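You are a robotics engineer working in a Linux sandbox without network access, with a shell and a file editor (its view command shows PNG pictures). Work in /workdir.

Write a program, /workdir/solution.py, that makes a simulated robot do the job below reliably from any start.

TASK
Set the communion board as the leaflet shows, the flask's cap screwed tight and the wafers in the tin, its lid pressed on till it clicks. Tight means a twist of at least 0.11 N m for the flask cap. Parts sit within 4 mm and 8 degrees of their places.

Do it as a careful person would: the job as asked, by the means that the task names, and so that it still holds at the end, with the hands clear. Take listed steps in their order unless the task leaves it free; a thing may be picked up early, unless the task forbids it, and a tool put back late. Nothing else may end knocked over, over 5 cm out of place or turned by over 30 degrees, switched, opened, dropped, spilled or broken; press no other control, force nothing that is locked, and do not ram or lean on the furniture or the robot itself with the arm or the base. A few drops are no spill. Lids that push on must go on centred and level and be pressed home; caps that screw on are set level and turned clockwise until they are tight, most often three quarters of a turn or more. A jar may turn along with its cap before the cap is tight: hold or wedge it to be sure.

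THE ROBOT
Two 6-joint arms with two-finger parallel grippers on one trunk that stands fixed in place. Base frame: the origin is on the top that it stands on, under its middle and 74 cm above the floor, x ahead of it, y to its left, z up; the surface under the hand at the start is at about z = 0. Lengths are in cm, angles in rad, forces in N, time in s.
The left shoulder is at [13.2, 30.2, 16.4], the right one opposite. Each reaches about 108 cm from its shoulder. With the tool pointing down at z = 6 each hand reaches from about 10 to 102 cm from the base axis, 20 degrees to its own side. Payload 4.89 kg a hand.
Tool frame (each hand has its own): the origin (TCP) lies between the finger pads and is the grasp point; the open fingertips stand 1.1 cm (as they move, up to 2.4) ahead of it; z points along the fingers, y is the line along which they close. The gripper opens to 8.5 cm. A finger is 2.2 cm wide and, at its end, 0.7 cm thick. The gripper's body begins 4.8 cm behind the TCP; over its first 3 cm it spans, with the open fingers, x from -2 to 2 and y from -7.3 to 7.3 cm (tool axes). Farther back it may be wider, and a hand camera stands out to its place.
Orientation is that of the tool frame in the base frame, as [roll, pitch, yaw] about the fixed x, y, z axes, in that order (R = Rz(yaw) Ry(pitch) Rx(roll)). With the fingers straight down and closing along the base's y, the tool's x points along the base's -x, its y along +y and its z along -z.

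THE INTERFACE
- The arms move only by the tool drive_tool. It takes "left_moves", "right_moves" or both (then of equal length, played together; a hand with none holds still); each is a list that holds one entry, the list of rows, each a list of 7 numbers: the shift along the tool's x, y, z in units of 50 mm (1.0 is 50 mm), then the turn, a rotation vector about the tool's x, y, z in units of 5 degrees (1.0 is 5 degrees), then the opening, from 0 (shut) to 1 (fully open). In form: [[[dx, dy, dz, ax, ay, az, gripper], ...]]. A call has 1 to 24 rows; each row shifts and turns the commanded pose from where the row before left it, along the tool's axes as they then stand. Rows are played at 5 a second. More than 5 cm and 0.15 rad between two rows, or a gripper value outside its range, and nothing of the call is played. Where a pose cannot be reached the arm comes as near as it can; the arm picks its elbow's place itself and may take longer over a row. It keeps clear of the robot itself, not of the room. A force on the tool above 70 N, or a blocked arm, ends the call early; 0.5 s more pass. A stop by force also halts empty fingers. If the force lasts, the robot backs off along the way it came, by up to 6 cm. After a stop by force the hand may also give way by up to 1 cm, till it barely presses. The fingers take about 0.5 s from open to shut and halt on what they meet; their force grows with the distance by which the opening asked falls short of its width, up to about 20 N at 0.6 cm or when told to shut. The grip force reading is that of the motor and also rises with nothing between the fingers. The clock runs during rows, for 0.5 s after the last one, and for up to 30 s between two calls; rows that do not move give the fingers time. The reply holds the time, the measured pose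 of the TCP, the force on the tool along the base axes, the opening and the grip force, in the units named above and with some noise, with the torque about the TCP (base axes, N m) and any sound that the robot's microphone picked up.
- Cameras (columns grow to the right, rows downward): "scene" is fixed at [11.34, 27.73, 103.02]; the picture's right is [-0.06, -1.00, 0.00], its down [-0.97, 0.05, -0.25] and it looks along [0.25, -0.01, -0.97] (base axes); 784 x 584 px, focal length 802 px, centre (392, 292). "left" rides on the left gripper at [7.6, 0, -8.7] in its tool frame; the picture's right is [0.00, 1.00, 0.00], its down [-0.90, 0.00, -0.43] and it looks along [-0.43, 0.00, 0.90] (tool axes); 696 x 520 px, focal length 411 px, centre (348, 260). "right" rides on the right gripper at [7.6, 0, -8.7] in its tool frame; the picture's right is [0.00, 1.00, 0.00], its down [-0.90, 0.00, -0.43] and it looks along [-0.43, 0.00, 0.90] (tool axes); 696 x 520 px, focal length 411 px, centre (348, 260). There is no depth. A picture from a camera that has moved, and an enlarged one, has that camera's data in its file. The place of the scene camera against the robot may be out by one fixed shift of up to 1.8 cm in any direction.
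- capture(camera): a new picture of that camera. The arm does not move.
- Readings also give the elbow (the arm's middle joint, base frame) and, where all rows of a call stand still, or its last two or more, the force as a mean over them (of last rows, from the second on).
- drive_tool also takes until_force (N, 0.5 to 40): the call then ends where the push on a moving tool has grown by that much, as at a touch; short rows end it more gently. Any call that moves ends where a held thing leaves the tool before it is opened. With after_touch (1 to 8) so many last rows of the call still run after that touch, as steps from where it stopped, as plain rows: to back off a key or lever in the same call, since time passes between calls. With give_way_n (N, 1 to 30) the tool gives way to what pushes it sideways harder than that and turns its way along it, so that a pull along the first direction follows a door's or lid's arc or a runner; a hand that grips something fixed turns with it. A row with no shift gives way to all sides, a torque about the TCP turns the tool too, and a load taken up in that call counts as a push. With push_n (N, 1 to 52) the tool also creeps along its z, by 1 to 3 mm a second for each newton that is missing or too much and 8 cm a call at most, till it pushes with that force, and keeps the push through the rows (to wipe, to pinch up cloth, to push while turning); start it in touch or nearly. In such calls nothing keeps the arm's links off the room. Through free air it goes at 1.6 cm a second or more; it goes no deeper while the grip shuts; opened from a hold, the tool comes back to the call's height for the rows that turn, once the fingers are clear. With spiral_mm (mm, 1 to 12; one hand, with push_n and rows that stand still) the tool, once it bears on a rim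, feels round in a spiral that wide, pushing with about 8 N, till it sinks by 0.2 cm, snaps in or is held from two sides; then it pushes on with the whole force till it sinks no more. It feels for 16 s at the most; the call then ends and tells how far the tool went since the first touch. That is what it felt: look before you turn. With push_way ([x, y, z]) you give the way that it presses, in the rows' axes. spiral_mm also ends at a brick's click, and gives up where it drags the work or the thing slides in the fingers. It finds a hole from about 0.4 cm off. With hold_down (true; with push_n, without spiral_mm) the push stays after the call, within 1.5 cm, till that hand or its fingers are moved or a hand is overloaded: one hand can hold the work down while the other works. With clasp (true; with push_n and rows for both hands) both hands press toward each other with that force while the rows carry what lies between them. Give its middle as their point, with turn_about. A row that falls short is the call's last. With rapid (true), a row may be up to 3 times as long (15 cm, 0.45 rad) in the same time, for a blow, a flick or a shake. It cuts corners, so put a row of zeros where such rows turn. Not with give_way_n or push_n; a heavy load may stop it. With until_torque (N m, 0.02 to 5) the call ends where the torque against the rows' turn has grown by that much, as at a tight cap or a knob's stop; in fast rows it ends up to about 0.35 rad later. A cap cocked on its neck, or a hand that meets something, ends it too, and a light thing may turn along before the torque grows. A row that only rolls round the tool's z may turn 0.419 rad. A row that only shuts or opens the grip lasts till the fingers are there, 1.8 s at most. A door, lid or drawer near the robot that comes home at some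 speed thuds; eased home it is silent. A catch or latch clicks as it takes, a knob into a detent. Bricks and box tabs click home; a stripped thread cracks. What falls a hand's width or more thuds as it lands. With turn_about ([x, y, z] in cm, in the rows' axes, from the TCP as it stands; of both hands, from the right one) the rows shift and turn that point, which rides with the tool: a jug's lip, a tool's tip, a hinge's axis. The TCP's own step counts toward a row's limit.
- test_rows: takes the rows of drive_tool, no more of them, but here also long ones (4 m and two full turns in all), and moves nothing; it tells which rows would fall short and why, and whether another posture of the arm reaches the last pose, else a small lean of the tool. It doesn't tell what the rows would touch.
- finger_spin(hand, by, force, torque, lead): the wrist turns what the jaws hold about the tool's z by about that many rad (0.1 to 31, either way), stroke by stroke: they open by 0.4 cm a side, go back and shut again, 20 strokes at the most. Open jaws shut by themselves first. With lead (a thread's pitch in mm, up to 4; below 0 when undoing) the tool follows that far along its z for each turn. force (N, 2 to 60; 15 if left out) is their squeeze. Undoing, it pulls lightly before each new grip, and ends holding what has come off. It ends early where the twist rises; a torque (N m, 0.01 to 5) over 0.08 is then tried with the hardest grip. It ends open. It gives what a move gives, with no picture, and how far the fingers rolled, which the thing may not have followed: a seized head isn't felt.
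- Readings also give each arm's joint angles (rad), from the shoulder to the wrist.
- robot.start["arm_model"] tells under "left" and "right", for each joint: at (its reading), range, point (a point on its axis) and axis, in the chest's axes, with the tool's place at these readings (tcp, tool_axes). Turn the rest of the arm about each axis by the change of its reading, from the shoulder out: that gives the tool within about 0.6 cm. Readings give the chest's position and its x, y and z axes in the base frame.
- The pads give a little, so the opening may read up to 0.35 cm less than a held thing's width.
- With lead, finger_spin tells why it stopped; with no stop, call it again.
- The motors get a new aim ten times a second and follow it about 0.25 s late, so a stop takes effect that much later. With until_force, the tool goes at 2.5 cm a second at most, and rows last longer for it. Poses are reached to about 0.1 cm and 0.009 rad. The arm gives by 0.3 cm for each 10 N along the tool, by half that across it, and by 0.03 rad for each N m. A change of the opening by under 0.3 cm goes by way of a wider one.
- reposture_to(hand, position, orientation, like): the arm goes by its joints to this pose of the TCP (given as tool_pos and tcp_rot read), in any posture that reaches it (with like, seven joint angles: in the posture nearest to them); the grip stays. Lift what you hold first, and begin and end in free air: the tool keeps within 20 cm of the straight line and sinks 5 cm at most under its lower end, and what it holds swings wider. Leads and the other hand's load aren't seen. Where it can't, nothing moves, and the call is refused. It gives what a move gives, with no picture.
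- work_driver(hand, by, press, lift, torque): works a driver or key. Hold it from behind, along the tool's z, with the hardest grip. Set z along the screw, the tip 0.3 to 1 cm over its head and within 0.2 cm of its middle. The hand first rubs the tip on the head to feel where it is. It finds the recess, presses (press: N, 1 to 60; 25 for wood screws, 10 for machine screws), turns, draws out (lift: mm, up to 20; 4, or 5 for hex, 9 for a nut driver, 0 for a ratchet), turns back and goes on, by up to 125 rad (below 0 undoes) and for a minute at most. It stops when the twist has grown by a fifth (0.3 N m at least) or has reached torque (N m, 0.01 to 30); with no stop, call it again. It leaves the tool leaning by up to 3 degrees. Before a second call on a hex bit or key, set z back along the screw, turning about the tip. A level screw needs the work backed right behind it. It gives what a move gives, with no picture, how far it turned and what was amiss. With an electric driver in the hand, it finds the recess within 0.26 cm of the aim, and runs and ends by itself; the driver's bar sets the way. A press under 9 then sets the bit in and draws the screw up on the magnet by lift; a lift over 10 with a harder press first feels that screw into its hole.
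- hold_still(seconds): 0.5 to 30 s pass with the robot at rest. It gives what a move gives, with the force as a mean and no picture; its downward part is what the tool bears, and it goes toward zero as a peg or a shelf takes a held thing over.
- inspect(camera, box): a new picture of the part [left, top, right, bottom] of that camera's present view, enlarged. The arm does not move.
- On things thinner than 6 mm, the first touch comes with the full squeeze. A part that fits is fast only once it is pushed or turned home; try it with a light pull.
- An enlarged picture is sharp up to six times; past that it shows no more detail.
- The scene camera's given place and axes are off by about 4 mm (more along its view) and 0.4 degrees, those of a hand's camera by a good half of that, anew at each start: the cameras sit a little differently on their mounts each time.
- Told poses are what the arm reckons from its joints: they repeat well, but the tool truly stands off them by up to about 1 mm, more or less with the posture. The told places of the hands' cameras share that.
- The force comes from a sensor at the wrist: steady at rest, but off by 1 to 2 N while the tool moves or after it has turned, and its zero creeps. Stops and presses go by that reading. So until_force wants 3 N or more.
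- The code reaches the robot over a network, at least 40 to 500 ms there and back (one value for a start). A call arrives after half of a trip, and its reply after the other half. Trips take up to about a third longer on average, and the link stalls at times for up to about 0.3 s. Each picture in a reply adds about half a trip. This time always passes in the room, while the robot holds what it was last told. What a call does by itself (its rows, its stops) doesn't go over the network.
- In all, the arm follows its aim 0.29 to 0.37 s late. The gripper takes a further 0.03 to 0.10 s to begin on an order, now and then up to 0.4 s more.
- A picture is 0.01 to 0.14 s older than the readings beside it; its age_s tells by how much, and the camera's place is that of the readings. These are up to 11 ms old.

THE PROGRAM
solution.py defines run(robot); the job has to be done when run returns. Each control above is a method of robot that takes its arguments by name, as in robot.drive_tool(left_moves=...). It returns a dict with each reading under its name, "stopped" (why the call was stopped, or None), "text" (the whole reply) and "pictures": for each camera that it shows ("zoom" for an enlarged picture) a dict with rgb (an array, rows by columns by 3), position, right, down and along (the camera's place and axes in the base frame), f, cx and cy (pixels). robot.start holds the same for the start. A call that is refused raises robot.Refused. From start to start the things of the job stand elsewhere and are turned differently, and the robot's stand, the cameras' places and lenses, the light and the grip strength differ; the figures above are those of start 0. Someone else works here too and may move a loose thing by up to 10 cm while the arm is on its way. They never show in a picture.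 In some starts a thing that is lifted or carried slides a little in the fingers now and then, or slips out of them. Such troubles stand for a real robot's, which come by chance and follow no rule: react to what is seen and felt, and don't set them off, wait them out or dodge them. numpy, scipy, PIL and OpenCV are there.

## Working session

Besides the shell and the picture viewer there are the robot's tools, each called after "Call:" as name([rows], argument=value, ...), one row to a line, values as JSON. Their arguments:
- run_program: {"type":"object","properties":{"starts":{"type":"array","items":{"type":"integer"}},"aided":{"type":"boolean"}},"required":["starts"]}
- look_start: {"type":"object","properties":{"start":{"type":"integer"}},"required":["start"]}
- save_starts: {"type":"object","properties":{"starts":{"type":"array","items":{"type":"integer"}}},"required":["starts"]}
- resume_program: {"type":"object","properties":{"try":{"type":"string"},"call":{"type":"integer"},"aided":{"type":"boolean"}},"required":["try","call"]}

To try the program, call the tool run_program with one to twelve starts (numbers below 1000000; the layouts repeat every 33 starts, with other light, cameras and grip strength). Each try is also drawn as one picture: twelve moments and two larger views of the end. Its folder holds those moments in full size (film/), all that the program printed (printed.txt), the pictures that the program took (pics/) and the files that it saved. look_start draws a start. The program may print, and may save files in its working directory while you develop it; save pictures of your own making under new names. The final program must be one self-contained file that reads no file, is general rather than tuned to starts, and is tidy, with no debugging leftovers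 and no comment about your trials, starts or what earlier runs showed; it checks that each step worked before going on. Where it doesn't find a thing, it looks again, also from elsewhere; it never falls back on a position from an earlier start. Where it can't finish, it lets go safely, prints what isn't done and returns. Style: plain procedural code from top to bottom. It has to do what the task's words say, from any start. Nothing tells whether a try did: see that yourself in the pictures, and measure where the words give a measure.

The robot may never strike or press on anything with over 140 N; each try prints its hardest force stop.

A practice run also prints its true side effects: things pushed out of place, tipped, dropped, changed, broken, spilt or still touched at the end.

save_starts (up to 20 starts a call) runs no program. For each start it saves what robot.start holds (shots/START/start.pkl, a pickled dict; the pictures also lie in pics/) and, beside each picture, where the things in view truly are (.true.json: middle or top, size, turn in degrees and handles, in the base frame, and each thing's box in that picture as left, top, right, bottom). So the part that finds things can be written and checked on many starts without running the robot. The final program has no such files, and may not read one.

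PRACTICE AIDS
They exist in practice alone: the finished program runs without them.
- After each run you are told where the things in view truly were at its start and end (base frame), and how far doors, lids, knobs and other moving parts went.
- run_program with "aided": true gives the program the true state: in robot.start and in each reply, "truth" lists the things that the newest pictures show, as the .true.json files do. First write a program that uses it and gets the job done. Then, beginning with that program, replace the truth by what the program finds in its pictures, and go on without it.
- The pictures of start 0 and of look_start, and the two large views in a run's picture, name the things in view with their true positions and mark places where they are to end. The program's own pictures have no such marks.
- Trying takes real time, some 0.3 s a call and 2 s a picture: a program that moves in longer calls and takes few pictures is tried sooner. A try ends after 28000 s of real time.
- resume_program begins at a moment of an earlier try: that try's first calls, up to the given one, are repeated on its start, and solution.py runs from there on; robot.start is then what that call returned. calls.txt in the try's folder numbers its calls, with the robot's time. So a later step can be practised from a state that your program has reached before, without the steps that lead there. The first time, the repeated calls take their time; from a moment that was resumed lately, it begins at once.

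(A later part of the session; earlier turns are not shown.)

```bash
cd /workdir && cat src/6_stock.py
```

```text
# ---------------------------------------------------------------- keeping track of things

def look(cell, hand):
    view = view_of(cell, hand, cell["robot"].capture(camera=hand)["pictures"][hand])
    if not cell["load"]:
        carve(cell, view)
        cell["views"] = cell["views"][-17:] + [view]
    return view


def loose_parts(cell, kind=None):
    return [thing for thing in cell["things"]
            if thing["kind"] in GRIP and "step" not in thing and kind in (None, thing["kind"])]


def missing_kinds(cell):
    have = [thing["kind"] for thing in [*cell["things"], *cell["load"].values()]]
    return [kind for kind in GRIP if have.count(kind) < sum(step[0] == kind for step in STEPS)]


def seat_pose(cell, step):
    _, place, foot, _ = step
    board = cell["board"]["pose"]
    return np.array([*placed(board, [[*place, foot]])[0], board[3], 0])


def set_board(cell, pose):
    """Note where the board is, and with it what has been set on it."""
    cell["board"]["pose"] = pose * [1, 1, 1, 1, 0]
    for thing in cell["things"]:
        if "step" in thing:
            thing["pose"][[0, 1, 3]] = seat_pose(cell, thing["step"])[[0, 1, 3]]


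def open_ground(cell, near=None):
    """Points of the table and the board where a part could rest: not deep inside unknown clutter."""
    low, high = WORK_AREA if near is None else (near[:2] - 22, near[:2] + 22)
    ground = ground_grid(low, high, 0.25, 0).reshape(-1, 3)
    bare = ndimage.uniform_filter(np.float32(cell["clutter"] == 0), 11)
    ground = ground[ndimage.map_coordinates(bare, (ground[:, :2] - WORK_AREA[0]).T, order=1) > 0.3]
    return ground + BOARD_TOP * UP * (distance_to("board", cell["board"]["pose"], ground + UP) < 0)[:, None]


def take_stock(cell, near=None):
    """Look through the recent pictures for the parts that are missing."""
    chart_clutter(cell)
    ground, found = open_ground(cell, near), []
    for kind in missing_kinds(cell):
        fell = kind in cell["fallen"]
        for tilt in [0.0] + FALLEN[kind] * fell:
            points = ground[fell | (ground[:, 2] == 0)]
            found += [(*entry, kind) for entry in candidates(cell["views"], kind, points, tilt)] if len(points) else []
    for score, weight, pose, kind in sorted(found, key=lambda entry: -entry[0]):
        apart = thing_gaps(cell["things"], carried(pose, np.pad(core_of(kind), [(0, 0), (0, 1)]))).min()
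        if kind == "cap" and pose[4] < 0.1 and has_hole(cell["views"], kind, pose):
            continue
        sure = weight > 0.7 and score > KIT[kind]["match"] + 0.1 * max(1.5 - weight, 0)
        if kind in missing_kinds(cell) and sure and apart > -0.1:
            cell["things"].append({"kind": kind, "pose": pose})
    chart_clutter(cell)


def lose(cell, thing):
    """A part is not where it was; until it is found again, the ground round that place counts as taken."""
    cell["things"], cell["views"], cell["last place"] = others_than(cell, thing), [], thing["pose"]
    around = np.linalg.norm(ground_grid(*WORK_AREA, 1.0, 0)[..., :2] - thing["pose"][:2], axis=-1) < 13
    cell["clutter"][around] = np.maximum(cell["clutter"][around], np.ceil(height_of(thing["kind"])))
    chart_clutter(cell)


def look_down_on(cell, place, height, roll):
    """A picture of a place from above, by whichever hand can take it, the wrist turned about this far."""
    for hand in sorted(SIDE, key=lambda hand: hand != cell["worker"]):
        try:
            return look_with(cell, hand, place, height, roll)
        except Setback:
            continue
    raise Setback(f"no hand can look at {np.round(place[:2])}")


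def look_with(cell, hand, place, height, roll):
    shifts = np.array([(x, y, z, 0, 0) for x, y, z in product((0, -4, 4, -8, 8), (0, -4, 4, -8, 8), (0, 3, 8))])
    poses = shifts + [place[0], place[1], height, 0, 0]
    poses[:, 3] = posture(cell, hand, poses)["heading"] + roll
    cell["gap"][hand] = 0 if hand in cell["load"] else WIDE_OPEN
    go_to_best(cell, hand, poses, 0.3 * np.linalg.norm(shifts, axis=1))
    return look(cell, hand)


def search(cell, kinds):
    """Look from more and more places, first where a part was last seen, till no part of these kinds is missing."""
    near = cell.pop("last place", None)
    for roll in () if near is None else (0.0, 2.1, -2.1):
        with suppress(Setback):
            look_down_on(cell, near, 24, roll)
        if roll:
            cell["fallen"].update(kinds)
        if len(cell["views"]) > 1:
            take_stock(cell, near)
        if not set(kinds) & set(missing_kinds(cell)):
            return
    for hand, pose, heading in LOOKOUTS + [("right", pose, 2.6) for pose in OVERVIEW]:
        cell["gap"][hand] = WIDE_OPEN
        with suppress(Setback):
            park = park_pose(cell, OTHER[hand], np.clip(heading, *swing_range(cell, OTHER[hand])))
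            go_to(cell, hand, np.array(pose, float), park)
            look(cell, hand)
            take_stock(cell)
        if not set(kinds) & set(missing_kinds(cell)):
            return
    raise Setback("not found: " + ", ".join(missing_kinds(cell)))


def recognise(cell, view, thing, extra=()):
    """Fit a known thing to a new picture: its pose, whether it matches there, and whether it is well in sight."""
    kind, others = thing["kind"], [*others_than(cell, thing), *extra]
    shifts = ground_grid((-1, -1), (1.01, 1.01), 1 / 14, 0).reshape(-1, 3)
    scores = likeness([view], kind, thing["pose"], shifts, others)[0] - 0.1 * np.linalg.norm(shifts, axis=1)
    pose = thing["pose"] + [*shifts[scores.argmax()], 0, 0]
    spread = (0.2, 0.2, 0.05 if kind == "board" else 0.001, 0.1, 0.001)
    reaches = (2.5, 1.5, 1.5) if len(turns_of(kind, pose)) > 2 else (8, 5, 3, 2, 1.5)
    pose = fit_pose([view], kind, pose, spread, reaches=reaches, others=others)
    score, weight = likeness([view], kind, pose, others=others)
    return pose, score[0] > 0.8 * KIT[kind]["match"], weight[0] > 1.3


def check_surroundings(cell, view, target):
    """Bring the loose parts and the board up to date from a close picture.  Raises if any has been moved."""
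    gone = []
    for thing in [cell["board"], *loose_parts(cell)]:
        if thing is target or in_sight(view, middle_of(thing["kind"], thing["pose"])[None, None])[0, 0]:
            pose, matches, well_seen = recognise(cell, view, thing)
            if thing is target and matches:
                thing["pose"] = pose
            elif not matches and (well_seen or thing is target):
                gone.append(thing)
    for thing in gone:
        if thing is cell["board"]:
            relocate_board(cell)
        else:
            lose(cell, thing)
    if gone:
        cell["views"].append(view)
        carve(cell, view)
        raise Setback(f"the {gone[0]['kind']} is not where it was")


def is_seated(cell, view, thing):
    pose, matches, _ = recognise(cell, view, thing)
    return matches and np.linalg.norm(pose[:2] - thing["pose"][:2]) < 0.35


def check_board(cell):
    """Look the board over.  A part that shows in its place from none of three sides has to be found and set again."""
    doubtful = list({thing["step"][1]: thing for thing in cell["things"] if "step" in thing}.values())
    for roll in (0.0, 2.1, -2.1):
        view = look_down_on(cell, (doubtful[0] if roll else cell["board"])["pose"], 20, roll)
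        pose, matches, _ = recognise(cell, view, cell["board"])
        set_board(cell, pose) if matches else relocate_board(cell)
        doubtful = [thing for thing in doubtful if not is_seated(cell, view, thing)]
        if not doubtful:
            return
    for thing in doubtful:
        cell["fallen"].add(thing["kind"])
        lose(cell, thing)
    check_board(cell)


def relocate_board(cell):
    views = []
    for roll in (0.0, 2.1, -2.1):
        views.append(look_down_on(cell, cell["board"]["pose"], 28, roll))
        pose, score = find_board(views)
        if score > KIT["board"]["match"]:
            set_board(cell, pose)
            return
    raise Setback("the board is not to be seen")


def calibrate(cell, hand):
    """Find how a hand's camera really sits on its mount, from pictures of the board with the wrist turned three ways."""
    views = [look_with(cell, hand, cell["board"]["pose"], z, roll) for roll, z in ((2.1, 16), (0, 14), (-2.1, 16))]
    others, spread = others_than(cell, cell["board"]), [1, 1, 0.05, 0.1, 0.001, 0.3, 0.3, 0.3, 0.006, 0.006, 0.006]
    values = fit(lambda trial: [(remounted(view, trial[5:]), "board", trial[:5]) for view in views],
                 [*cell["board"]["pose"], 0, 0, 0, 0, 0, 0], spread, (14, 10, 6, 4, 2.5, 1.5), others)
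    if min(likeness([remounted(view, values[5:])], "board", values[:5], others=others)[0] for view in views) < 0.55:
        relocate_board(cell)
        raise Setback("the board is not where it was")
    views = [view for view in cell["views"] if view["camera"] == hand]
    values = fit(lambda trial: [(remounted(view, trial[5:]), "board", trial[:5]) for view in views],
                 values, spread, (2.5, 1.5, 1.5), others)
    cell["mount"][hand] = values[5:]
    cell["views"] = [remounted(view, cell["mount"].get(view["camera"], np.zeros(6))) for view in cell["views"]]
    set_board(cell, values[:5])


def survey(cell):
    """Lift the left hand out of the way, look the table over with the right, and find the board and the parts."""
    cell["things"], cell["views"] = [], []
    chart_clutter(cell)
    travel(cell, "left", park_pose(cell, "left", heading_of(cell, "left")))
    for pose in OVERVIEW:
        with suppress(Setback):
            travel(cell, "right", np.array(pose, float))
            look(cell, "right")
    if not cell["views"]:
        raise Setback("the table cannot be looked over")
    pose, score = find_board(cell["views"])
    if score < KIT["board"]["match"]:
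        raise Setback("the board is not to be seen")
    cell["board"] = {"kind": "board", "pose": pose}
    cell["things"] = [cell["board"]]
    chart_clutter(cell)
    calibrate(cell, "right")
    take_stock(cell)
```

```bash
cd /workdir && cat src/7_job.py
```

```text
# ---------------------------------------------------------------- picking up and setting down

def seat_goal(cell, step):
    """A part's place on the board.  Covers are put on with the hand upright."""
    kind, _, _, rim = step
    pose = raised(seat_pose(cell, step), THREAD_LENGTH * (kind == "cap"))
    return {"step": step, "poses": turns_of(kind, pose), "costs": 0.0, "rim": rim, "lift": rim - pose[2] + HOVER,
            "ledge": 0.0 if kind in COVERS else rim, "tilts": (-0.1, 0.1) if kind in COVERS else (-0.6, 1.1)}


def table_goal(cell, kind, near, tilt=0.0):
    """Free places on the table, not far off, from which the right hand can take a part again from straight above."""
    spots = ground_grid(*WORK_AREA, 2.0, 0).reshape(-1, 3)
    balls = np.column_stack([spots + 2.5 * UP, np.full(len(spots), radius_of(kind))])[:, None]
    room = np.minimum(thing_gaps(cell["things"], balls).min(0), clutter_gap(cell, balls - [0, 0, 2.5, 0]) - 1)
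    left, right, way = (np.linalg.norm(spots[:, :2] - point[:2], axis=1) for point in (*cell["base"].values(), near))
    costs = np.where((room > 1.5) & (left > 22) & (right > 35) & (right < 80), 0.06 * way + 0.6 * (5 - room), np.inf)
    poses, prices = [], []
    while len(poses) < 6 and np.isfinite(costs.min()):
        spot = spots[costs.argmin()]
        poses.append([resting(kind, *spot, yaw, tilt) for yaw in np.arange(0, 2 * np.pi, np.pi / 8)])
        prices += [costs.min()] * len(poses[-1])
        costs[np.linalg.norm(spots - spot, axis=1) < 7] = np.inf
    if not poses:
        raise Setback("there is no free place on the table")
    return {"step": None, "poses": np.concatenate(poses), "costs": np.array(prices), "lift": 1.2, "ledge": 0.0,
            "tilts": (-0.8, 1.6)}


def close_on(cell, hand, kind, grasp, room):
    """Feel down round a part and grip it.  If that fails, the hand opens and goes back up."""
    width, trouble = GRIP[kind][0], f"the fingers met something on the way down to the {kind}"
    if not move(cell, hand, grasp, step=0.5, until_force=6):
        move_exactly(cell, hand, grasp)
        set_gap(cell, hand, 0)
        if abs(finger_gap(cell, hand) - width) < 0.35:
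            return
        set_gap(cell, hand, width + room)
        trouble = f"the fingers did not close on the {kind}"
    move(cell, hand, raised(grasp, 4.0))
    raise Setback(trouble)


def pick_up(cell, thing, plan):
    hand, kind, hold = plan["hand"], thing["kind"], plan["hold"]
    lift = look_lift(kind, thing["pose"], plan["pick"])
    cell["gap"][hand] = GRIP[kind][0] + GRIP_ROOM
    go_to(cell, hand, raised(plan["pick"], lift), plan["park"])
    before = thing["pose"]
    check_surroundings(cell, look(cell, hand), thing)
    change = (thing["pose"] - before) * [1, 1, 1, len(turns_of(kind, before)) <= 2, 0]
    if np.linalg.norm(change[:2]) > 0.6:
        raise Setback(f"the {kind} has shifted")
    grasp = unwound(cell, hand, hand_for(part_at(plan["pick"], hold) + change, hold))[0]
    move(cell, hand, raised(grasp, lift - 1.5))
    close_on(cell, hand, kind, grasp, GRIP_ROOM)
    cell["things"] = others_than(cell, thing)
    cell["load"][hand] = {"kind": kind, "hold": hold}
    check_hold(cell, hand, look(cell, hand), GRIPPED)
    if move(cell, hand, raised(grasp, 1.0), step=0.5, rest=0):
        raise Setback(f"the {kind} could not be lifted")


def likeliest_hold(view, here, load, prices):
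    """How well a held part can be made to match the picture, and its pose in the hand at that."""
    kind, contact, guesses = load["kind"], np.array([0, 0, -GRIP[load["kind"]][1], 0, 0]), []
    slides = 0.05 * np.array(list(product(range(-14, 15), range(-3, 4), range(-32, 4))))
    for swing in 0.06 * np.arange(-12, 13):
        costs = abs(slides) @ prices[:3] + abs(swing) * prices[3]
        shifts, costs = slides[costs < 0.18] @ axes_of(here * [1, 1, 1, 1, 0]).T, costs[costs < 0.18]
        if len(shifts):
            pivot = hand_for(load["hold"], contact) + [0, 0, 0, 0, swing]
            scores = likeness([view], kind, part_at(here, part_at(pivot, contact)), shifts)[0] - costs
            guesses.append((scores.max(), *pivot[:3] + shifts[scores.argmax()] @ axes_of(here), *pivot[3:]))
    score, *pivot = max(guesses)
    return score, part_at(np.array(pivot), contact)


def check_hold(cell, hand, view, prices):
    """Measure how the part sits in the fingers."""
    load, here = cell["load"][hand], hand_pose(cell, hand)
    score, hold = likeliest_hold(view, here, load, prices)
    if score < 0.7 * load.setdefault("score", score):
        other_score, other = likeliest_hold(view, here, load, UPSET)
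        score, hold = (other_score, other) if other_score > score + 0.05 else (score, hold)
    if score < 0.5 * KIT[load["kind"]]["match"]:
        raise Setback(f"the {load['kind']} does not sit properly in the fingers")
    load["hold"] = hold


def line_up(cell, hand, goal):
    """Bring the held part just above its goal, by what the camera shows of both.  Returns the hand's pose for landing."""
    load, index = cell["load"][hand], None
    kind = load["kind"]
    for _ in range(6):
        if index is None:
            poses = landing_poses(kind, load["hold"], goal)
            station = poses, landing_costs(cell, hand, kind, poses, goal), GRIP[kind][0] + RELEASE_ROOM, goal["lift"] + 4
            choice = choose(cell, hand, [station])
            if choice is None:
                raise Setback(f"there is no room to set the {kind} down")
            _, park, (index,) = choice
            go_to(cell, hand, raised(poses[index], goal["lift"]), park)
        view = look(cell, hand)
        check_hold(cell, hand, view, CARRIED)
        if goal["step"]:
            held = {"kind": kind, "pose": part_at(hand_pose(cell, hand), load["hold"])}
            pose, matches, _ = recognise(cell, view, cell["board"], [held])
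            set_board(cell, pose) if matches else relocate_board(cell)
            goal = seat_goal(cell, goal["step"])
            if not matches:
                index = None
                continue
        landing = unwound(cell, hand, landing_poses(kind, load["hold"], goal)[index])[0]
        error = raised(landing, goal["lift"]) - hand_pose(cell, hand)
        if np.linalg.norm(error[:3]) < 0.3 and abs(error[4]) < 0.05:
            move_exactly(cell, hand, raised(landing, goal["lift"] - 0.6))
            return landing
        move_exactly(cell, hand, raised(landing, goal["lift"]))
    raise Setback(f"the {kind} could not be lined up")


def lower(cell, hand, goal):
    """Ease the held part down into its place.  If it bears on the rim instead, find out how it sits and try again."""
    load = cell["load"][hand]
    for tried in range(4):
        landing = line_up(cell, hand, goal)
        touched = move(cell, hand, raised(landing, -0.2), step=0.15, until_force=4)
        if tried > 1 and touched and depth_in(cell, hand, goal) < 0.4:
            play(cell, hand, rest=8, push_n=5, spiral_mm=3)
        if not is_holding(cell, hand):
            raise Setback(f"the {load['kind']} slipped out of the fingers")
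        if not touched or not goal["step"] or depth_in(cell, hand, goal) > min(0.6, 0.5 * (goal["lift"] - HOVER)):
            return
        rise = np.clip(depth_in(cell, hand, goal), -0.5, 0.5) * UP
        load["hold"] = load["hold"] + [*rise @ hand_frame(cell, hand)[1], 0, 0]
        move_exactly(cell, hand, raised(landing, goal["lift"]))
        check_hold(cell, hand, look(cell, hand), BUMPED)
    raise Setback(f"the {load['kind']} does not go into its place")


def depth_in(cell, hand, goal):
    """How far the held part's foot has gone down past the rim."""
    return goal["rim"] - part_at(hand_pose(cell, hand), cell["load"][hand]["hold"])[2]


def is_holding(cell, hand):
    return finger_gap(cell, hand) > 0.5 * GRIP[cell["load"][hand]["kind"]][0]


def draw_back(cell, hand, thing):
    """Raise the fingers till they are clear of a part's top."""
    here = hand_pose(cell, hand)
    goal = raised(here, max(look_lift(thing["kind"], thing["pose"], here), 0))
    if move(cell, hand, goal, step=1.5, rest=2):
        move(cell, hand, goal, step=1.5, rest=2)


def let_go(cell, hand):
    """Open the fingers and draw them up.  Returns the part as a loose thing."""
    load = cell["load"].pop(hand)
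    thing = {"kind": load["kind"], "pose": part_at(hand_pose(cell, hand), load["hold"])}
    cell["things"].append(thing)
    set_gap(cell, hand, GRIP[thing["kind"]][0] + RELEASE_ROOM)
    draw_back(cell, hand, thing)
    return thing


def set_aside(cell, hand, goal):
    lower(cell, hand, goal)
    thing = let_go(cell, hand)
    thing["pose"][[2, 4]] = goal["poses"][0, [2, 4]]
    thing["set aside"] = goal["poses"][0, 4] == 0


# ---------------------------------------------------------------- the cap and the lid

def roll_room(cell, hand):
    """How far the upright hand can turn from here, clockwise and the other way."""
    here, gap, room = hand_pose(cell, hand), GRIP["cap"][0] + RELEASE_ROOM, []
    for way in (-1, 1):
        poses = here + np.outer(np.arange(0.1, 6, 0.1), [0, 0, 0, way, 0])
        things = [thing for thing in cell["things"] if thing["kind"] not in ("flask", "cap")]
        clear = thing_gaps(things, moving_balls(cell, hand, poses, gap)).min(0) > 0.5
        clear &= self_clearance(cell, hand, poses, gap, hand_pose(cell, OTHER[hand])) > SELF_MARGIN
        room.append(max(0.1 * np.cumprod(clear).sum() - 0.15, 0))
    return room


def roll_rows(angle, step):
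    """Rows that turn the hand clockwise about its own axis."""
    count = int(abs(angle) / step) + 1
    return [[0, 0, 0, 0, 0, np.degrees(angle / count) / 5]] * count


def run_down(cell, hand, cap, least):
    """Turn the cap clockwise, stroke by stroke, till it sinks no more.  A light push keeps the flask still."""
    width, seat, turned = GRIP["cap"][0], seat_pose(cell, cap["step"]), 0.0
    while turned < least + 2.5:
        set_gap(cell, hand, width + RELEASE_ROOM)
        play(cell, hand, roll_rows(-roll_room(cell, hand)[1], 0.4))
        grip = hand_for(cap["pose"], hold_for("cap", 0.0, []))
        grip[3] = hand_pose(cell, hand)[3]
        close_on(cell, hand, "cap", grip, RELEASE_ROOM)
        stroke = roll_room(cell, hand)[0] / (2 * np.pi)
        play(cell, hand, rest=3, push_n=7)
        height = hand_pose(cell, hand)[2]
        play(cell, hand, roll_rows(2 * np.pi * stroke, 0.25), push_n=7)
        sank = height - hand_pose(cell, hand)[2]
        turned += max(stroke, 0.1)
        cap["pose"][2] = max(cap["pose"][2] - THREAD_PITCH * stroke, seat[2])
        if turned > least and sank < 0.5 * THREAD_PITCH * stroke:
            break
    set_gap(cell, hand, width + RELEASE_ROOM)
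    draw_back(cell, hand, cap)


def touch_top(cell, hand, cover, gap):
    """Set the fingertips on the middle of a cover."""
    pose = raised(cover["pose"], height_of(cover["kind"]) + tip_ahead(gap))
    pose[3], cell["gap"][hand] = hand_pose(cell, hand)[3], gap
    move(cell, hand, raised(pose, 1.2), step=0.5)
    move_exactly(cell, hand, raised(pose, 0.8))
    if not move(cell, hand, raised(pose, -0.5), step=0.12, until_force=4):
        raise Setback(f"the {cover['kind']} is not under the fingers")


def tighten(cell, hand, cap):
    """Wedge the flask down in its recess by pressing on the cap, and turn.  Returns whether the cap bore the twist."""
    clockwise, back = roll_room(cell, hand)
    play(cell, hand, roll_rows(-np.clip(1.2 - clockwise, 0, back), 0.4))
    touch_top(cell, hand, cap, 1.0)
    play(cell, hand, rest=6, push_n=45)
    stopped = play(cell, hand, roll_rows(min(0.95, clockwise + back), 0.04), push_n=45, until_torque=TIGHT)
    play(cell, hand, [[0, 0, -0.1, 0, 0, 0]] * 5)
    draw_back(cell, hand, cap)
    return "torque" in (stopped or "")


def screw_tight(cell, hand, cap):
    for least in (2.5, 0.5, 0.5):
        run_down(cell, hand, cap, least)
        if tighten(cell, hand, cap):
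            return
    raise Setback("the cap does not come tight")


def press_home(cell, hand, lid):
    """Press the lid with the fingertips and listen for its click."""
    for force in (25, 45):
        touch_top(cell, hand, lid, 2.5)
        play(cell, hand, rest=6, push_n=force)
        play(cell, hand, [[0, 0, -0.1, 0, 0, 0]] * 5)
        draw_back(cell, hand, lid)
        if "snap" in cell["heard"] or "click" in cell["heard"]:
            return
    raise Setback("the lid did not click")


def fasten(cell, cover):
    """Screw or press a cover that has been set on, with the hand upright over it."""
    kind, hand = cover["kind"], cover["set by"]
    poses = hand_for(turns_of(kind, cover["pose"]), hold_for(kind, 0.0, []))
    lift, cell["gap"][hand] = look_lift(kind, cover["pose"], poses), GRIP[kind][0] + RELEASE_ROOM
    if np.linalg.norm(hand_pose(cell, hand)[:3] - raised(poses[0], lift)[:3]) > 1:
        go_to_best(cell, hand, poses, lift=lift)
        if not is_seated(cell, look(cell, hand), cover):
            raise Setback(f"the {kind} does not sit in its place")
    (screw_tight if kind == "cap" else press_home)(cell, hand, cover)
    cover["fast"] = True


# ---------------------------------------------------------------- the job

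def plan_step(cell, step):
    """The next trip toward a step: straight to the board, else by way of the table, else clearing a neighbour away."""
    kind, best, limit = step[0], None, np.inf
    parts = loose_parts(cell, kind)
    for thing in parts:
        plan = plan_trip(cell, thing, seat_goal(cell, step), limit)
        if plan:
            best, limit = (thing, plan), plan["cost"]
    for thing in parts:
        for tilt in (0.0, FALLEN[kind][0])[:1 + (abs(thing["pose"][4]) > 2)]:
            if limit > DETOUR + 1 and not thing.get("set aside"):
                plan = plan_trip(cell, thing, table_goal(cell, kind, thing["pose"], tilt), limit - DETOUR)
                if plan:
                    best, limit = (thing, plan), plan["cost"] + DETOUR
    if best:
        return best
    places = np.array([parts[0]["pose"][:2], seat_pose(cell, step)[:2], cell["base"]["left"][:2]])
    for thing in sorted(loose_parts(cell), key=lambda thing: np.linalg.norm(places - thing["pose"][:2], axis=1).min()
                        - 2 * height_of(thing["kind"])):
        plan = not thing.get("set aside") and plan_trip(cell, thing, table_goal(cell, thing["kind"], thing["pose"]))
        if plan:
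            return thing, plan
    raise Setback(f"no hand can get at the {kind}")


def set_part(cell, step):
    """Fetch a step's part, set it in its place and see that it sits there."""
    kind = step[0]
    while True:
        if "last place" in cell:
            with suppress(Setback):
                search(cell, missing_kinds(cell))
        if not loose_parts(cell, kind):
            search(cell, [kind])
        chart_clutter(cell)
        thing, plan = plan_step(cell, step)
        hand = plan["hand"]
        if hand not in cell["mount"]:
            calibrate(cell, hand)
            continue
        pick_up(cell, thing, plan)
        if plan["goal"]["step"]:
            break
        set_aside(cell, hand, plan["goal"])
    cell["heard"], cell["at the board"] = "", True
    lower(cell, hand, seat_goal(cell, step))
    thing = let_go(cell, hand)
    thing.update({"step": step, "pose": seat_goal(cell, step)["poses"][0], "set by": hand, "fast": kind not in COVERS})
    if not is_seated(cell, look(cell, hand), thing):
        raise Setback(f"the {kind} does not sit in its place")


def do_step(cell, step):
    if not any(thing.get("step") == step for thing in cell["things"]):
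        set_part(cell, step)
    for thing in cell["things"]:
        if thing.get("step") == step and not thing["fast"]:
            cell["at the board"] = True
            fasten(cell, thing)
    cell["at the board"] = False


def open_steps(cell):
    done = [thing["step"] for thing in cell["things"] if thing.get("fast")]
    return [step for step in STEPS if step not in done]


def recover(cell):
    """After a setback, stand whatever is still held on the table, and find out what has been dropped or upset."""
    for hand, load in list(cell["load"].items()):
        kind, pose = load["kind"], part_at(hand_pose(cell, hand), load["hold"])
        if is_holding(cell, hand):
            with suppress(Setback):
                set_aside(cell, hand, table_goal(cell, kind, pose))
        if hand in cell["load"]:
            cell["fallen"].add(kind)
            lose(cell, let_go(cell, hand))
    if cell.pop("at the board", False):
        check_board(cell)


def attempt(cell, action, *arguments):
    """Carry an action out, or tidy up after its setback.  Returns whether it worked."""
    try:
        action(cell, *arguments)
        return True
    except Setback as setback:
        print(f"Setback: {setback}.")
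        with suppress(Setback):
            recover(cell)
        return False


def withdraw(cell):
    hand = cell["worker"]
    for _, place in parking_places(cell, hand):
        with suppress(Setback):
            return travel(cell, hand, place)


def run(robot):
    start = robot.start
    cell = {"robot": robot, "reading": start, "heard": "", "worker": "right", "load": {}, "mount": {}, "greens": {},
            "things": [], "views": [], "fallen": set(), "gap": dict.fromkeys(SIDE, WIDE_OPEN),
            "base": {hand: np.add(start["arm_model"][hand]["point"][0], start["chest position"]) for hand in SIDE},
            "clutter": np.full(ground_grid(*WORK_AREA, 1.0, 0).shape[:2], CLUTTER_TOP)}
    if not any(attempt(cell, survey) for _ in range(3)):
        print("Nothing is done: the board was not found.")
        return
    if missing_kinds(cell):
        attempt(cell, search, missing_kinds(cell))
    tries_left = {step[1]: TRIES for step in STEPS}
    for _ in range(3):
        while steps := [step for step in open_steps(cell) if tries_left[step[1]]]:
            if not attempt(cell, do_step, steps[0]):
                tries_left[steps[0][1]] -= 1
        undone = open_steps(cell)
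        if attempt(cell, check_board) and open_steps(cell) == undone:
            break
    withdraw(cell)
    undone = ", ".join(step[0] for step in open_steps(cell))
    print(f"Not done: {undone}." if undone else "The board is set.")
```

```bash
cd /workdir && cat src/3_shapes.py src/4_see.py; cat dev/trace.py; cat tmp/ed.py; cat tmp/ds.py; cat build.sh
```

```text
# ---------------------------------------------------------------- shapes of the kit

def blocks_of(kind):
    return KIT[kind].get("cones") or KIT[kind]["boxes"]


def is_round(kind):
    return "cones" in KIT[kind]


def height_of(kind):
    return max(block[1] for block in blocks_of(kind))


def radius_of(kind):
    return max(max(block[2:]) for block in blocks_of(kind))


def middle_of(kind, pose):
    return placed(pose, [[0, 0, height_of(kind) / 2]])[..., 0, :]


def distance_to(kind, pose, points):
    """How far points lie outside a thing, taken as solid; negative inside."""
    x, y, z = np.moveaxis((points - pose[:3]) @ axes_of(pose), -1, 0)
    nearest = np.inf
    for bottom, top, one, two in blocks_of(kind):
        beyond = [np.maximum(bottom - z, z - top)]
        if is_round(kind):
            beyond.append(np.hypot(x, y) - np.interp(z, [bottom, top], [one, two]))
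        else:
            beyond += [abs(x) - one, abs(y) - two]
        outside = np.sqrt(sum(np.maximum(part, 0) ** 2 for part in beyond))
        nearest = np.minimum(nearest, outside + np.minimum(np.max(beyond, 0), 0))
    return nearest


def edge_rows(points, along, one, two, sharp=1.0):
    """Edge samples as rows: point, direction, the normals of the faces that meet there, and whether it is a crease."""
    rows = np.concatenate(np.broadcast_arrays(points, along, one, two), -1).reshape(-1, 12)
    return np.column_stack([rows, np.full(len(rows), sharp)])


def spokes(count=36, turn=0.0):
    angles = (np.arange(count) + turn) * 2 * np.pi / count
    return np.stack([np.cos(angles), np.sin(angles), 0 * angles], -1)


def box_edges(middle, half):
    rows = []
    for a, b, c in (np.roll(np.eye(3), turn, 0) for turn in range(3)):
        run = np.linspace(-1, 1, int(np.clip(half @ a * 6, 2, 40)) + 2)[1:-1, None] * a
        rows += [edge_rows(middle + (run + p * b + q * c) * half, a, p * b, q * c) for p in (-1, 1) for q in (-1, 1)]
    return np.concatenate(rows)


@lru_cache(None)
def edges_of(kind):
    """Every line of a thing that can show in a picture."""
    out, around, rows = spokes(), spokes(turn=9), []
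    for bottom, top, one, two in blocks_of(kind):
        if not is_round(kind):
            rows.append(box_edges((bottom + top) / 2 * UP, np.array([one, two, (top - bottom) / 2])))
            continue
        low, high, slope = one * out + bottom * UP, two * out + top * UP, (one - two) / (top - bottom) * UP
        side = np.linspace(low, high, int((top - bottom) / 0.35) + 2)[1:-1]
        rows += [edge_rows(low, around, out + slope, -UP), edge_rows(high, around, out + slope, UP),
                 edge_rows(side, high - low, spokes(turn=-0.5) + slope, spokes(turn=0.5) + slope, 0.0)]
    rows += [edge_rows(radius * out + z * UP, around, UP, UP) for radius, z in KIT[kind].get("rings", [])]
    if kind == "board":
        for down in (0, CHAMFER):
            rows += [edge_rows((radius - down) * out + [u, v, BOARD_TOP - down], around, UP, UP)
                     for u, v, radius in ROUND_RECESSES]
            square = box_edges([*SQUARE_RECESS[:2], BOARD_TOP - down], np.append(np.subtract(SQUARE_RECESS[2:], down), 0))
            rows.append(square[square[:, 8] + square[:, 11] > 0])
    return np.concatenate(rows)


@lru_cache(None)
def core_of(kind):
    """Points spread through a thing."""
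    radius = radius_of(kind)
    points = np.random.default_rng(0).uniform([-radius, -radius, 0], [radius, radius, height_of(kind)], (4000, 3))
    return points[distance_to(kind, np.zeros(5), points) < -0.15][:48]


def resting(kind, x, y, support=0.0, yaw=0.0, tilt=0.0):
    """The pose of a part that rests on a level surface with its middle over this point."""
    pose = np.array([0, 0, 0, yaw, tilt], float)
    pose[:3] = *([x, y] - middle_of(kind, pose)[:2]), support - placed(pose, edges_of(kind)[:, :3])[:, 2].min()
    return pose


def top_of(kind, pose):
    return placed(pose, edges_of(kind)[:, :3])[:, 2].max()


def part_at(hand_poses, hold):
    """Where a held part is, given its pose in the hand's frame."""
    return np.concatenate([placed(hand_poses, hold[None, :3])[..., 0, :], hand_poses[..., 3:] + hold[3:]], -1)


def hand_for(part_poses, hold):
    """Where the hand must be for its part to be at these poses."""
    poses = part_poses - hold * [0, 0, 0, 1, 1]
    return poses + part_poses - part_at(poses, hold)


# ---------------------------------------------------------------- pictures

def robot_balls(cell):
    """The whole robot as it now stands."""
    balls = [beads(a, b, r + 1.5, 16) for a, b, r in TRUNK]
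    for hand in SIDE:
        pose = hand_pose(cell, hand)
        balls += [links_of(posture(cell, hand, pose[None]), "column", "shoulder", "upper", "fore", "wrist")[0],
                  carried(pose, hand_balls(finger_gap(cell, hand)))]
    return np.concatenate(balls)


def free_range(cell, view, shape):
    """For each pixel, how far the camera sees before the robot is in the way."""
    rows, columns = np.mgrid[1.5:shape[0]:4, 1.5:shape[1]:4]
    rays = np.dstack([columns - view["centre"][0], rows - view["centre"][1], np.full(rows.shape, view["f"])])
    rays = np.float32(rays @ view["axes"].T / np.linalg.norm(rays, axis=-1, keepdims=True))
    reach = np.full(rows.shape, 999, np.float32)
    for *centre, radius in robot_balls(cell):
        offset = np.float32(centre - view["position"])
        away = np.linalg.norm(offset)
        if away > radius + 3:
            hit = rays @ offset > np.sqrt(away ** 2 - radius ** 2)
            reach[hit] = np.minimum(reach[hit], away)
    reach = cv2.morphologyEx(reach, cv2.MORPH_OPEN, cv2.getStructuringElement(cv2.MORPH_ELLIPSE, (11, 11)))
    return cv2.resize(reach, shape[::-1], interpolation=cv2.INTER_NEAREST)


def table_tint(cell, camera, tint, bright):
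    """The colour in which this camera shows the table top: the commonest green of its pictures so far."""
    red, blue = tint[::3, ::3][bright[::3, ::3]].T
    green = (0.6 * red + 0.4 * blue < -0.05) & (blue < 0.06)
    counts, ticks, _ = np.histogram2d(red[green], blue[green], np.arange(-0.35, 0.15, 0.005))
    cell["greens"][camera] = cell["greens"].get(camera, 0) + ndimage.gaussian_filter(counts, 3)
    return ticks[list(np.unravel_index(cell["greens"][camera].argmax(), counts.shape))] + 0.0025


def view_of(cell, camera, picture):
    """Work a picture up into what the finders use: colour masks, edges and the camera's place."""
    turn, _, back = np.linalg.svd(np.array([picture["right"], picture["down"], picture["along"]], float).T)
    view = {"camera": camera, "told": (np.array(picture["position"], float), turn @ back), "f": picture["f"],
            "centre": np.array([picture["cx"], picture["cy"]]) - 0.5}
    view = remounted(view, cell["mount"].get(camera, np.zeros(6)))
    rgb = np.asarray(picture["rgb"], np.float32)
    view["range"] = free_range(cell, view, rgb.shape[:2])

    soft = np.log(cv2.GaussianBlur(rgb, (0, 0), 1.2) + 8)
    tint, bright = soft[..., ::2] - soft[..., 1:2], soft.max(-1) > np.log(36)
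    red, blue = np.moveaxis(tint - np.float32(table_tint(cell, camera, tint, bright)), -1, 0)
    for name, ((r0, b0), (r1, b1), width) in COLOURS.items():
        share = np.clip(((red - r0) * (r1 - r0) + (blue - b0) * (b1 - b0)) / ((r1 - r0) ** 2 + (b1 - b0) ** 2), 0, 1)
        near = (red - r0 - share * (r1 - r0)) ** 2 + (blue - b0 - share * (b1 - b0)) ** 2 < width ** 2
        view[name] = np.uint8(near & bright)

    shade = np.log(cv2.GaussianBlur(rgb, (0, 0), 0.7) + 20)
    view["shade"] = np.dstack([shade.mean(-1), shade[..., 0] - shade[..., 1], 0.7 * (shade[..., 2] - shade[..., 1])])
    gx, gy = (cv2.Sobel(view["shade"], -1, *order, scale=1 / 8) for order in ((1, 0), (0, 1)))
    xx, yy, xy = (cv2.GaussianBlur((a * b).sum(-1), (0, 0), 1.2) for a, b in ((gx, gx), (gy, gy), (gx, gy)))
    view["grain"] = np.dstack([xx - yy, 2 * xy]) / (xx + yy + 0.03 ** 2)[..., None]
    return view


def remounted(view, fix):
    """The same view with the camera shifted and turned a little on its mount."""
    position, axes = view["told"]
    return dict(view, position=position + axes @ fix[:3], axes=axes @ Rotation.from_rotvec(fix[3:]).as_matrix())


def project(view, points):
    seen = (points - view["position"]) @ view["axes"]
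    return view["f"] * seen[..., :2] / np.maximum(seen[..., 2:], 0.5) + view["centre"]


def sample(image, pixels):
    """Values of an image at a table of pixels; zero outside it."""
    return cv2.remap(image, np.float32(np.clip(pixels, -9, 9999)), None, cv2.INTER_LINEAR)


def in_sight(view, points):
    """Which of a table of points lie in the picture and are not hidden by the robot."""
    return sample(view["range"], project(view, points)) > np.linalg.norm(points - view["position"], axis=-1)


# ---------------------------------------------------------------- matching shapes to pictures

def clear_of(view, points, things):
    """Which points are not hidden by these things."""
    sight = view["position"] - points
    rays = points + np.geomspace(0.3, 11, 14)[:, None, None] * sight / np.linalg.norm(sight, axis=1, keepdims=True)
    clear = np.ones(len(points), bool)
    for thing in things:
        clear &= distance_to(thing["kind"], thing["pose"], rays).min(0) > -0.04
    return clear


def outline(view, kind, pose, others=()):
    """The lines of a thing that show in a view: points in its own frame, and their normals in the picture."""
    rows = edges_of(kind)
    sight = (view["position"] - pose[:3]) @ axes_of(pose) - rows[:, :3]
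    one, two = (sight * rows[:, 6:9]).sum(1) > 0, (sight * rows[:, 9:12]).sum(1) > 0
    rows = rows[np.where(rows[:, 12] > 0, one | two, one ^ two)]
    rows = rows[clear_of(view, placed(pose, rows[:, :3]), [*others, {"kind": kind, "pose": pose}])]
    points = placed(pose, rows[:, :3])
    along = project(view, placed(pose, rows[:, :3] + 0.01 * rows[:, 3:6])) - project(view, points)
    return rows[:, :3], along[:, ::-1] * [1, -1] / (np.linalg.norm(along, axis=1, keepdims=True) + 1e-9)


def likeness(views, kind, pose, shifts=np.zeros((1, 3)), others=()):
    """How well edges and colour agree with a thing at this pose plus each shift, and how well it is in sight."""
    total, weight = np.zeros(len(shifts)), np.zeros(len(shifts))
    core = placed(pose, core_of(kind)) + shifts[:, None]
    for view in views:
        if not in_sight(view, core[:, ::8]).any():
            continue
        points, normals = outline(view, kind, pose, others)
        if len(points) < 8:
            continue
        points = placed(pose, points) + shifts[:, None]
        shown = in_sight(view, points)
        core_shown = in_sight(view, core) & clear_of(view, placed(pose, core_of(kind)), others)
        grain = sample(view["grain"], project(view, points))
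        agree = grain[..., 0] * (normals[:, 0] ** 2 - normals[:, 1] ** 2) + grain[..., 1] * 2 * normals.prod(1)
        edges = (agree * shown).sum(1) / (shown.sum(1) + 1)
        colour = (sample(view[KIT[kind]["colour"]], project(view, core)) * core_shown).sum(1) / (core_shown.sum(1) + 1)
        sharpness = min(1.5, view["f"] / np.linalg.norm(pose[:3] - view["position"]) / 10)
        worth = shown.mean(1) * core_shown.mean(1) * sharpness ** 2
        total += worth * edges * np.clip(colour / 0.6, 0, 1)
        weight += worth
    return total / (weight + 0.05), weight


def nearest_edges(view, kind, pose, reach, others):
    """Pair a thing's outline with the edges found within reach (pixels) across it."""
    points, normals = outline(view, kind, pose, others)
    if len(points) == 0:
        return points, normals, normals, np.zeros(0)
    pixels, shown = project(view, placed(pose, points)), in_sight(view, placed(pose, points)[None])[0]
    steps = np.arange(-reach - 1, reach + 1.1, 0.5)
    across = pixels[:, None] + steps[:, None] * normals[:, None]
    shown &= sample(view["range"], across).min(1) > 0
    profile = sum(sample(view["shade"], across + aside * normals[:, None, ::-1] * [1, -1]) for aside in (-1.5, 0, 1.5))
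    slope = np.linalg.norm(profile[:, 2:] - profile[:, :-2], axis=-1) / 3
    before, here, after, steps = slope[:, :-2], slope[:, 1:-1], slope[:, 2:], steps[2:-2]
    merit = ((here > before) & (here >= after)) * here ** 2 / (here ** 2 + 0.04 ** 2) * np.exp(-(steps / reach) ** 2)
    best = np.arange(len(points)), merit.argmax(1)
    offset = (steps + 0.25 * (after - before) / np.maximum(2 * here - before - after, 1e-6))[best]
    keep = shown & (merit[best] > 0.05)
    return points[keep], normals[keep], (pixels + offset[:, None] * normals)[keep], merit[best][keep]


def fit(layout, start, spread, reaches=(6, 4, 2.5, 1.5, 1.5), others=()):
    """Adjust values, each expected within its spread, till outlines lie on the edges in the pictures.

    layout(values) lists (view, kind, pose).
    """
    start, spread = np.array(start, float), np.array(spread, float)
    values = start.copy()
    for reach in reaches:
        pairs = [nearest_edges(view, kind, pose, reach, others) for view, kind, pose in layout(values)]
        merit = np.concatenate([pair[3] for pair in pairs])
        misses = [np.concatenate([((project(view, placed(pose, points)) - found) * normals).sum(1)
                                  for (view, _, pose), (points, normals, found, _) in zip(layout(trial), pairs)])
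                  for trial in [values, *(values + 0.01 * np.diag(spread))]]
        slopes, step = (np.array(misses[1:]) - misses[0]) / 0.01, np.zeros(len(values))
        for _ in range(4):
            weighted = slopes * merit / (1 + ((misses[0] + step @ slopes) / (0.4 * reach)) ** 2) / 4
            step = -np.linalg.solve(weighted @ slopes.T + np.eye(len(values)),
                                    weighted @ misses[0] + (values - start) / spread)
        values = values + step * spread
    return values


def fit_pose(views, kind, pose, spread=(1, 1, 0.001, 0.2, 0.001), **options):
    """Refine a thing's pose; by default it only slides and turns on what it stands on."""
    return fit(lambda values: [(view, kind, values) for view in views], pose, spread, **options)


# ---------------------------------------------------------------- finding things

def ground_grid(low, high, step, z):
    x, y = np.meshgrid(np.arange(low[0], high[0], step), np.arange(low[1], high[1], step), indexing="ij")
    return np.dstack([x, y, np.full(x.shape, z)])


def share_of(views, colour, points):
    """For a table of points, in what share of the views that see them they show this colour."""
    shown = [in_sight(view, points) for view in views]
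    hits = sum(sample(view[colour], project(view, points)) * seen for view, seen in zip(views, shown))
    return hits / np.maximum(sum(shown), 1)


def find_board(views, others=()):
    """The board's pose and how well it matches."""
    grid = ground_grid(*WORK_AREA, 0.5, BOARD_TOP)
    evidence = np.float32(share_of(views, "wood", grid) - share_of(views, "table", grid))
    patch, guesses = ground_grid((-15, -15), (15.1, 15.1), 0.5, 1.2), []
    for yaw in np.arange(0, np.pi, np.pi / 60):
        stencil = np.clip(0.5 - 2 * distance_to("board", np.array([0, 0, 0, yaw, 0]), patch), 0, 1)
        cover = cv2.filter2D(evidence, -1, np.float32(stencil), borderType=cv2.BORDER_CONSTANT)
        guesses.append((cover.max(), *grid.reshape(-1, 3)[cover.argmax(), :2], yaw))
    _, x, y, yaw = max(guesses)
    poses = [fit_pose(views, "board", [x, y, 0, yaw + turn, 0], reaches=(12, 8, 5, 3, 2), others=others)
             for turn in (0, np.pi)]
    scores = [likeness(views, "board", pose, others=others)[0][0] for pose in poses]
    return poses[np.argmax(scores)], max(scores)


def has_hole(views, kind, pose):
    """Whether a dark spot shows in the middle of a thing's top, as on a nut that is otherwise much like the cap."""
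    disc = [pose[0], pose[1], top_of(kind, pose)] + np.linspace(0.1, 0.8, 8)[:, None, None] * spokes(12)
    shades = [sample(view["shade"], project(view, disc))[..., 0] for view in views if in_sight(view, disc).all()]
    return np.median([np.median(shade[5:]) - shade[:4].min() for shade in shades] or [0]) > 0.35


def candidates(views, kind, ground, tilt=0.0, count=8):
    """The likeliest poses of a part that rests at this tilt over one of these points: (score, weight, pose)."""
    upright_round = is_round(kind) and abs(np.sin(tilt)) < 0.01
    yaws = [0.0] if upright_round else np.arange(0, np.pi if tilt == 0 else 2 * np.pi, np.pi / 12)
    probe = 0.9 * height_of(kind) if upright_round else middle_of(kind, resting(kind, 0, 0, tilt=tilt))[2]
    spots = np.concatenate([part[share_of(views, KIT[kind]["colour"], part[None] + probe * UP)[0] > 0.4]
                            for part in np.array_split(ground, len(ground) // 30000 + 1)])
    tiles, guesses = (spots // [6, 6, 1]) @ [1, 100, 10000], []
    for tile in np.unique(tiles):
        group = spots[tiles == tile]
        for yaw in yaws:
            pose = resting(kind, *group.mean(0), yaw, tilt)
            scores = likeness(views, kind, pose, group - group.mean(0))[0]
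            guesses += [(scores[index], group[index], pose + [*(group[index] - group.mean(0)), 0, 0])
                        for index in np.argsort(-scores)[:12] if scores[index] > 0.15]
    taken, found = [], []
    for _, spot, pose in sorted(guesses, key=lambda guess: -guess[0]):
        if len(taken) < count and all(np.linalg.norm(spot - other) > 2 for other in taken):
            taken.append(spot)
            near = [view for view in views if in_sight(view, spot[None, None] + probe * UP)[0, 0]] or views
            pose = fit_pose(near, kind, pose, reaches=(4, 2.5, 1.5))
            score, weight = likeness(views, kind, pose)
            found.append((score[0], weight[0], pose))
    return sorted(found, key=lambda entry: -entry[0])


# ================= development tracing (not part of the final file)
import pickle as _pk, time as _tm, traceback as _tb
np.set_printoptions(precision=2,suppress=True,linewidth=220)
_L=[]; _P=[]; _S={}
def _log(*a):
    c=_S.get('cell'); _L.append('[%d %.0f] '%(_S.get('n',0),c['reading']['time_s'] if c else 0)+' '.join(str(x) for x in a))
def _state(cell):
    return _pk.loads(_pk.dumps({k:({a:b for a,b in v.items() if a not in('pictures','text')} if k=='reading' else v.astype(np.int8) if k=='clutter' else v) for k,v in cell.items() if k not in('robot','views','leeway','greens')}))
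class _R:
    def __init__(s,r): s.r=r; s.start=r.start; s.Refused=r.Refused
    def __getattr__(s,name):
        def f(**kw):
            _S['n']=_S.get('n',0)+1
            r=getattr(s.r,name)(**kw)
            if name=='capture':
                p={k:v for k,v in r['pictures'][kw['camera']].items() if k!='rgb'}
                _P.append(dict(pic=p,cam=kw['camera'],call=_S['n'],cell=_state(_S['cell']),truth=r.get('truth'),by=[x.name for x in _tb.extract_stack() if x.name!='g'][-3]))
            elif name=='test_rows':
                if 'fall short' in r['text']: _log('  test_rows:',r['text'][:200])
            else:
                h='left' if 'left_moves' in kw else 'right'
                ex={k:v for k,v in kw.items() if 'moves' not in k}
                if ex or r['stopped'] or r.get('heard') or 'out of reach' in r['text']:
                    _log('   ',h[0],ex,r[h+'_tool_pos'],'F',r[h+'_ft_force'],'Tz',r[h+'_torque'][2],'g',r[h+'_finger_gap'],(r['stopped'] or '').replace('the force on the tool changed by as much as was asked','touch').split('): ')[-1].split('; the comm')[0][:70],r.get('heard') or '',[v[:150] for k,v in r.items() if 'out of reach' in k or 'spiral' in k] or '')
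            return r
        return f
def _wrap(name,after=None,before=None):
    f=globals()[name]
    def g(*a,**k):
        b=before(*a,**k) if before else None; t=_tm.process_time()
        r=f(*a,**k); _S['dt']=_tm.process_time()-t; _S['b']=b
        if after: after(r,*a,**k)
        return r
    globals()[name]=g
def _th(t): return '%s%s'%(t['kind'],t['pose'])
_wrap('attempt',before=lambda c,a,*x:(_S.update(cell=c),_log('==',a.__name__,*x)))
_wrap('recover',before=lambda c:_log('!! SETBACK',__import__('sys').exc_info()[1]))
_wrap('take_stock',lambda r,c,*a:_log('stock %.1fs'%_S['dt'],len(c['views']),'views',*[_th(t) for t in c['things'][_S['b']:]],'missing',missing_kinds(c)),lambda c,*a:len(c['things']))
_wrap('candidates',lambda r,v,k,g,t=0,**kw:_log('   cand',k,'%.2f'%t,*['%.2f/%.1f(%.0f,%.0f)'%(s,w,*p[:2]) for s,w,p in r[:6 if k=='cup' else 3]]))
_wrap('calibrate',lambda r,c,h:_log('calib',h,c['mount'][h][:3],np.degrees(c['mount'][h][3:]),c['board']['pose']))
_wrap('plan_step',lambda r,c,s:_log('plan %.1fs'%_S['dt'],_th(r[0]),r[1]['hand'],'cost %.1f'%r[1]['cost'],'pick',r[1]['pick'],'park %.2f'%r[1]['park'][3],'' if r[1]['goal']['step'] else 'ASIDE'))
_wrap('find_route',lambda r,c,h,g:_log('  route',h,g,None if r is None else len(r),'%.1fs'%_S['dt']) if r is None or _S['dt']>2 else None)
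def _rec(r,c,v,t,extra=()):
    s,w=likeness([v],t['kind'],r[0],others=[*others_than(c,t),*extra])
    _log('  see',t['kind'],(r[0]-t['pose'])[:4],'%.2f/%.1f'%(s[0],w[0]),'' if r[1] else 'NO')
_wrap('recognise',_rec)
_wrap('check_hold',lambda r,c,h,v,p:_log('  hold',{GRIPPED:'G',CARRIED:'C',BUMPED:'B'}[p],c['load'][h]['kind'],c['load'][h]['hold']-_S['b'],'%.2f'%likeness([v],c['load'][h]['kind'],part_at(hand_pose(c,h),c['load'][h]['hold']))[0][0],'gap',finger_gap(c,h)),lambda c,h,v,p:c['load'][h]['hold'].copy())
_wrap('line_up',lambda r,c,h,g:_log('  landing',r))
_wrap('tighten',lambda r,*a:_log('twist',r))
_F=[]
_wrap('find_route',lambda r,c,h,g:_F.append((_S['n'],_state(c),h,g)) if r is None else None)
_run=run
def run(robot):
    try: _run(_R(robot))
    finally:
        open('log.txt','w').write('\n'.join(_L)+'\n'); _pk.dump(_P,open('data.pkl','wb')); _pk.dump(_F,open('fails.pkl','wb'))
import re,glob
def _find(s):
    r=[f for f in glob.glob('src/[1-9]_*.py')+['dev/trace.py'] if s in open(f).read()]
    assert len(r)==1,(s,r); assert open(r[0]).read().count(s)==1,(s,'many'); return r[0]
def rep(a,b):
    f=_find(a); t=open(f).read(); open(f,'w').write(t.replace(a,b))
def fn(name,new):
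    f=_find('\ndef %s('%name); t=open(f).read(); i=t.index('\ndef %s('%name)+1
    m=re.search(r'\n\n\n',t[i:]); j=i+m.start() if m else len(t.rstrip('\n'))
    new=new.strip('\n'); open(f,'w').write(t[:i]+new+t[j:] if new else t[:i-3]+t[j:])
import sys,time; sys.path.insert(0,'tmp')
import u as U, glob, pickle, json
import numpy as np
np.set_printoptions(precision=3,suppress=True,linewidth=200)
for f in sorted(glob.glob('src/[1-9]_*.py')): exec(compile(open(f).read(),f,'exec'))
NAME={'communion cup':'cup','juice flask':'flask','wafer pack':'wafers','footed plate':'plate','brass cross':'cross','flask cap':'cap','tin lid':'lid','bread tin':'tin','communion board':'board'}
def mkcell(s):
    st=pickle.load(open(f'shots/{s%33}/start.pkl','rb'))
    return dict(robot=None,reading=st,heard='',gap={h:8.5 for h in SIDE},base={h:np.add(st['arm_model'][h]['point'][0],st['chest position']) for h in SIDE},greens={},mount={})
def truth(T):
    return [dict(kind=NAME[t['name']],pose=np.array([*t['centre'][:2],0,np.radians(t['yaw']),0])) for t in T if t['name'] in NAME]
def dataset(s):
    D,T=pickle.load(open(f'runs/013_start{s}/data.pkl','rb')); cell=mkcell(s)
    fs=[f for f in sorted(glob.glob(f'runs/013_start{s}/pics/*.png')) if '000_' not in f]; V=[]
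    for d,f in zip(D,fs):
        d['rgb']=U.load(f)['rgb']; cell['reading']=d['reading']
        v=view_of(cell,d['cam'],d); v.update(tag=d['tag'],rgb=d['rgb'],file=f); V.append(v)
    return cell,V,truth(T)
def draw(v,things,k=2,mask=True,occl=False):
    im=v['rgb'].astype(float); im=(im/255)**.7*255
    if mask: im[v['range']<900]=im[v['range']<900]*.6+[60,0,60]
    im=cv2.resize(im.astype(np.uint8),None,fx=k,fy=k,interpolation=cv2.INTER_CUBIC)
    for t in things:
        p,n=outline(v,t['kind'],t['pose'],[o for o in things if o is not t] if occl else ())
        for q in project(v,placed(t['pose'],p)):
            if abs(q).max()<2000: cv2.circle(im,tuple(int(round(a)) for a in (q+.5)*k-.5),1,(0,255,255),-1)
    return im
def crop(v,t,things=None,k=4,size=400,**kw):
    c=(project(v,middle_of(t['kind'],t['pose']))+.5)*k
    return cv2.getRectSubPix(draw(v,things or [t],k,**kw),(size,size),tuple(np.round(c)+.5))
def sheet(ims,cols,f='tmp/a.png'):
    h=max(i.shape[0] for i in ims); w=max(i.shape[1] for i in ims)
    W=np.zeros((h*-(-len(ims)//cols),w*cols,3),np.uint8)
    for i,m in enumerate(ims): W[h*(i//cols):,w*(i%cols):][:m.shape[0],:m.shape[1]]=m
    U.save(f,W)
def calibrated(s):
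    cell,V,T=dataset(s); M=pickle.load(open('tmp/mounts.pkl','rb'))
    V=[remounted(v,M[s,v['camera']][5:]) if (s,v['camera']) in M else v for v in V]
    return cell,V,T
def runviews(d,sel=None):
    P=pickle.load(open(f'{d}/data.pkl','rb'))
    fs=sorted([f for f in glob.glob(f'{d}/pics/*.png') if '/000_' not in f],key=lambda f:int(f.split('/')[-1].split('_')[0])); V=[]; greens={}
    assert len(fs)==len(P),(len(fs),len(P))
    for i,(p,f) in enumerate(zip(P,fs)):
        if sel and not sel(p) and i>2: continue
        cell=dict(p['cell'],greens=greens,views=[]); pic=dict(p['pic'],rgb=U.load(f)['rgb'])
        v=view_of(cell,p['cam'],pic); v.update(rgb=pic['rgb'],file=f,cell=cell,call=p['call'],by=p['by'],truth=p['truth'])
        if not sel or sel(p): V.append(v)
    return V
#!/bin/sh
cd /workdir; if [ "$1" = final ]; then cat src/[1-9]_*.py > solution.py; else cat src/[1-9]_*.py dev/trace.py $1 > solution.py; fi; python3 -c "import solution" && wc -l solution.py; rm -rf __pycache__
python3 dev/lint.py
```

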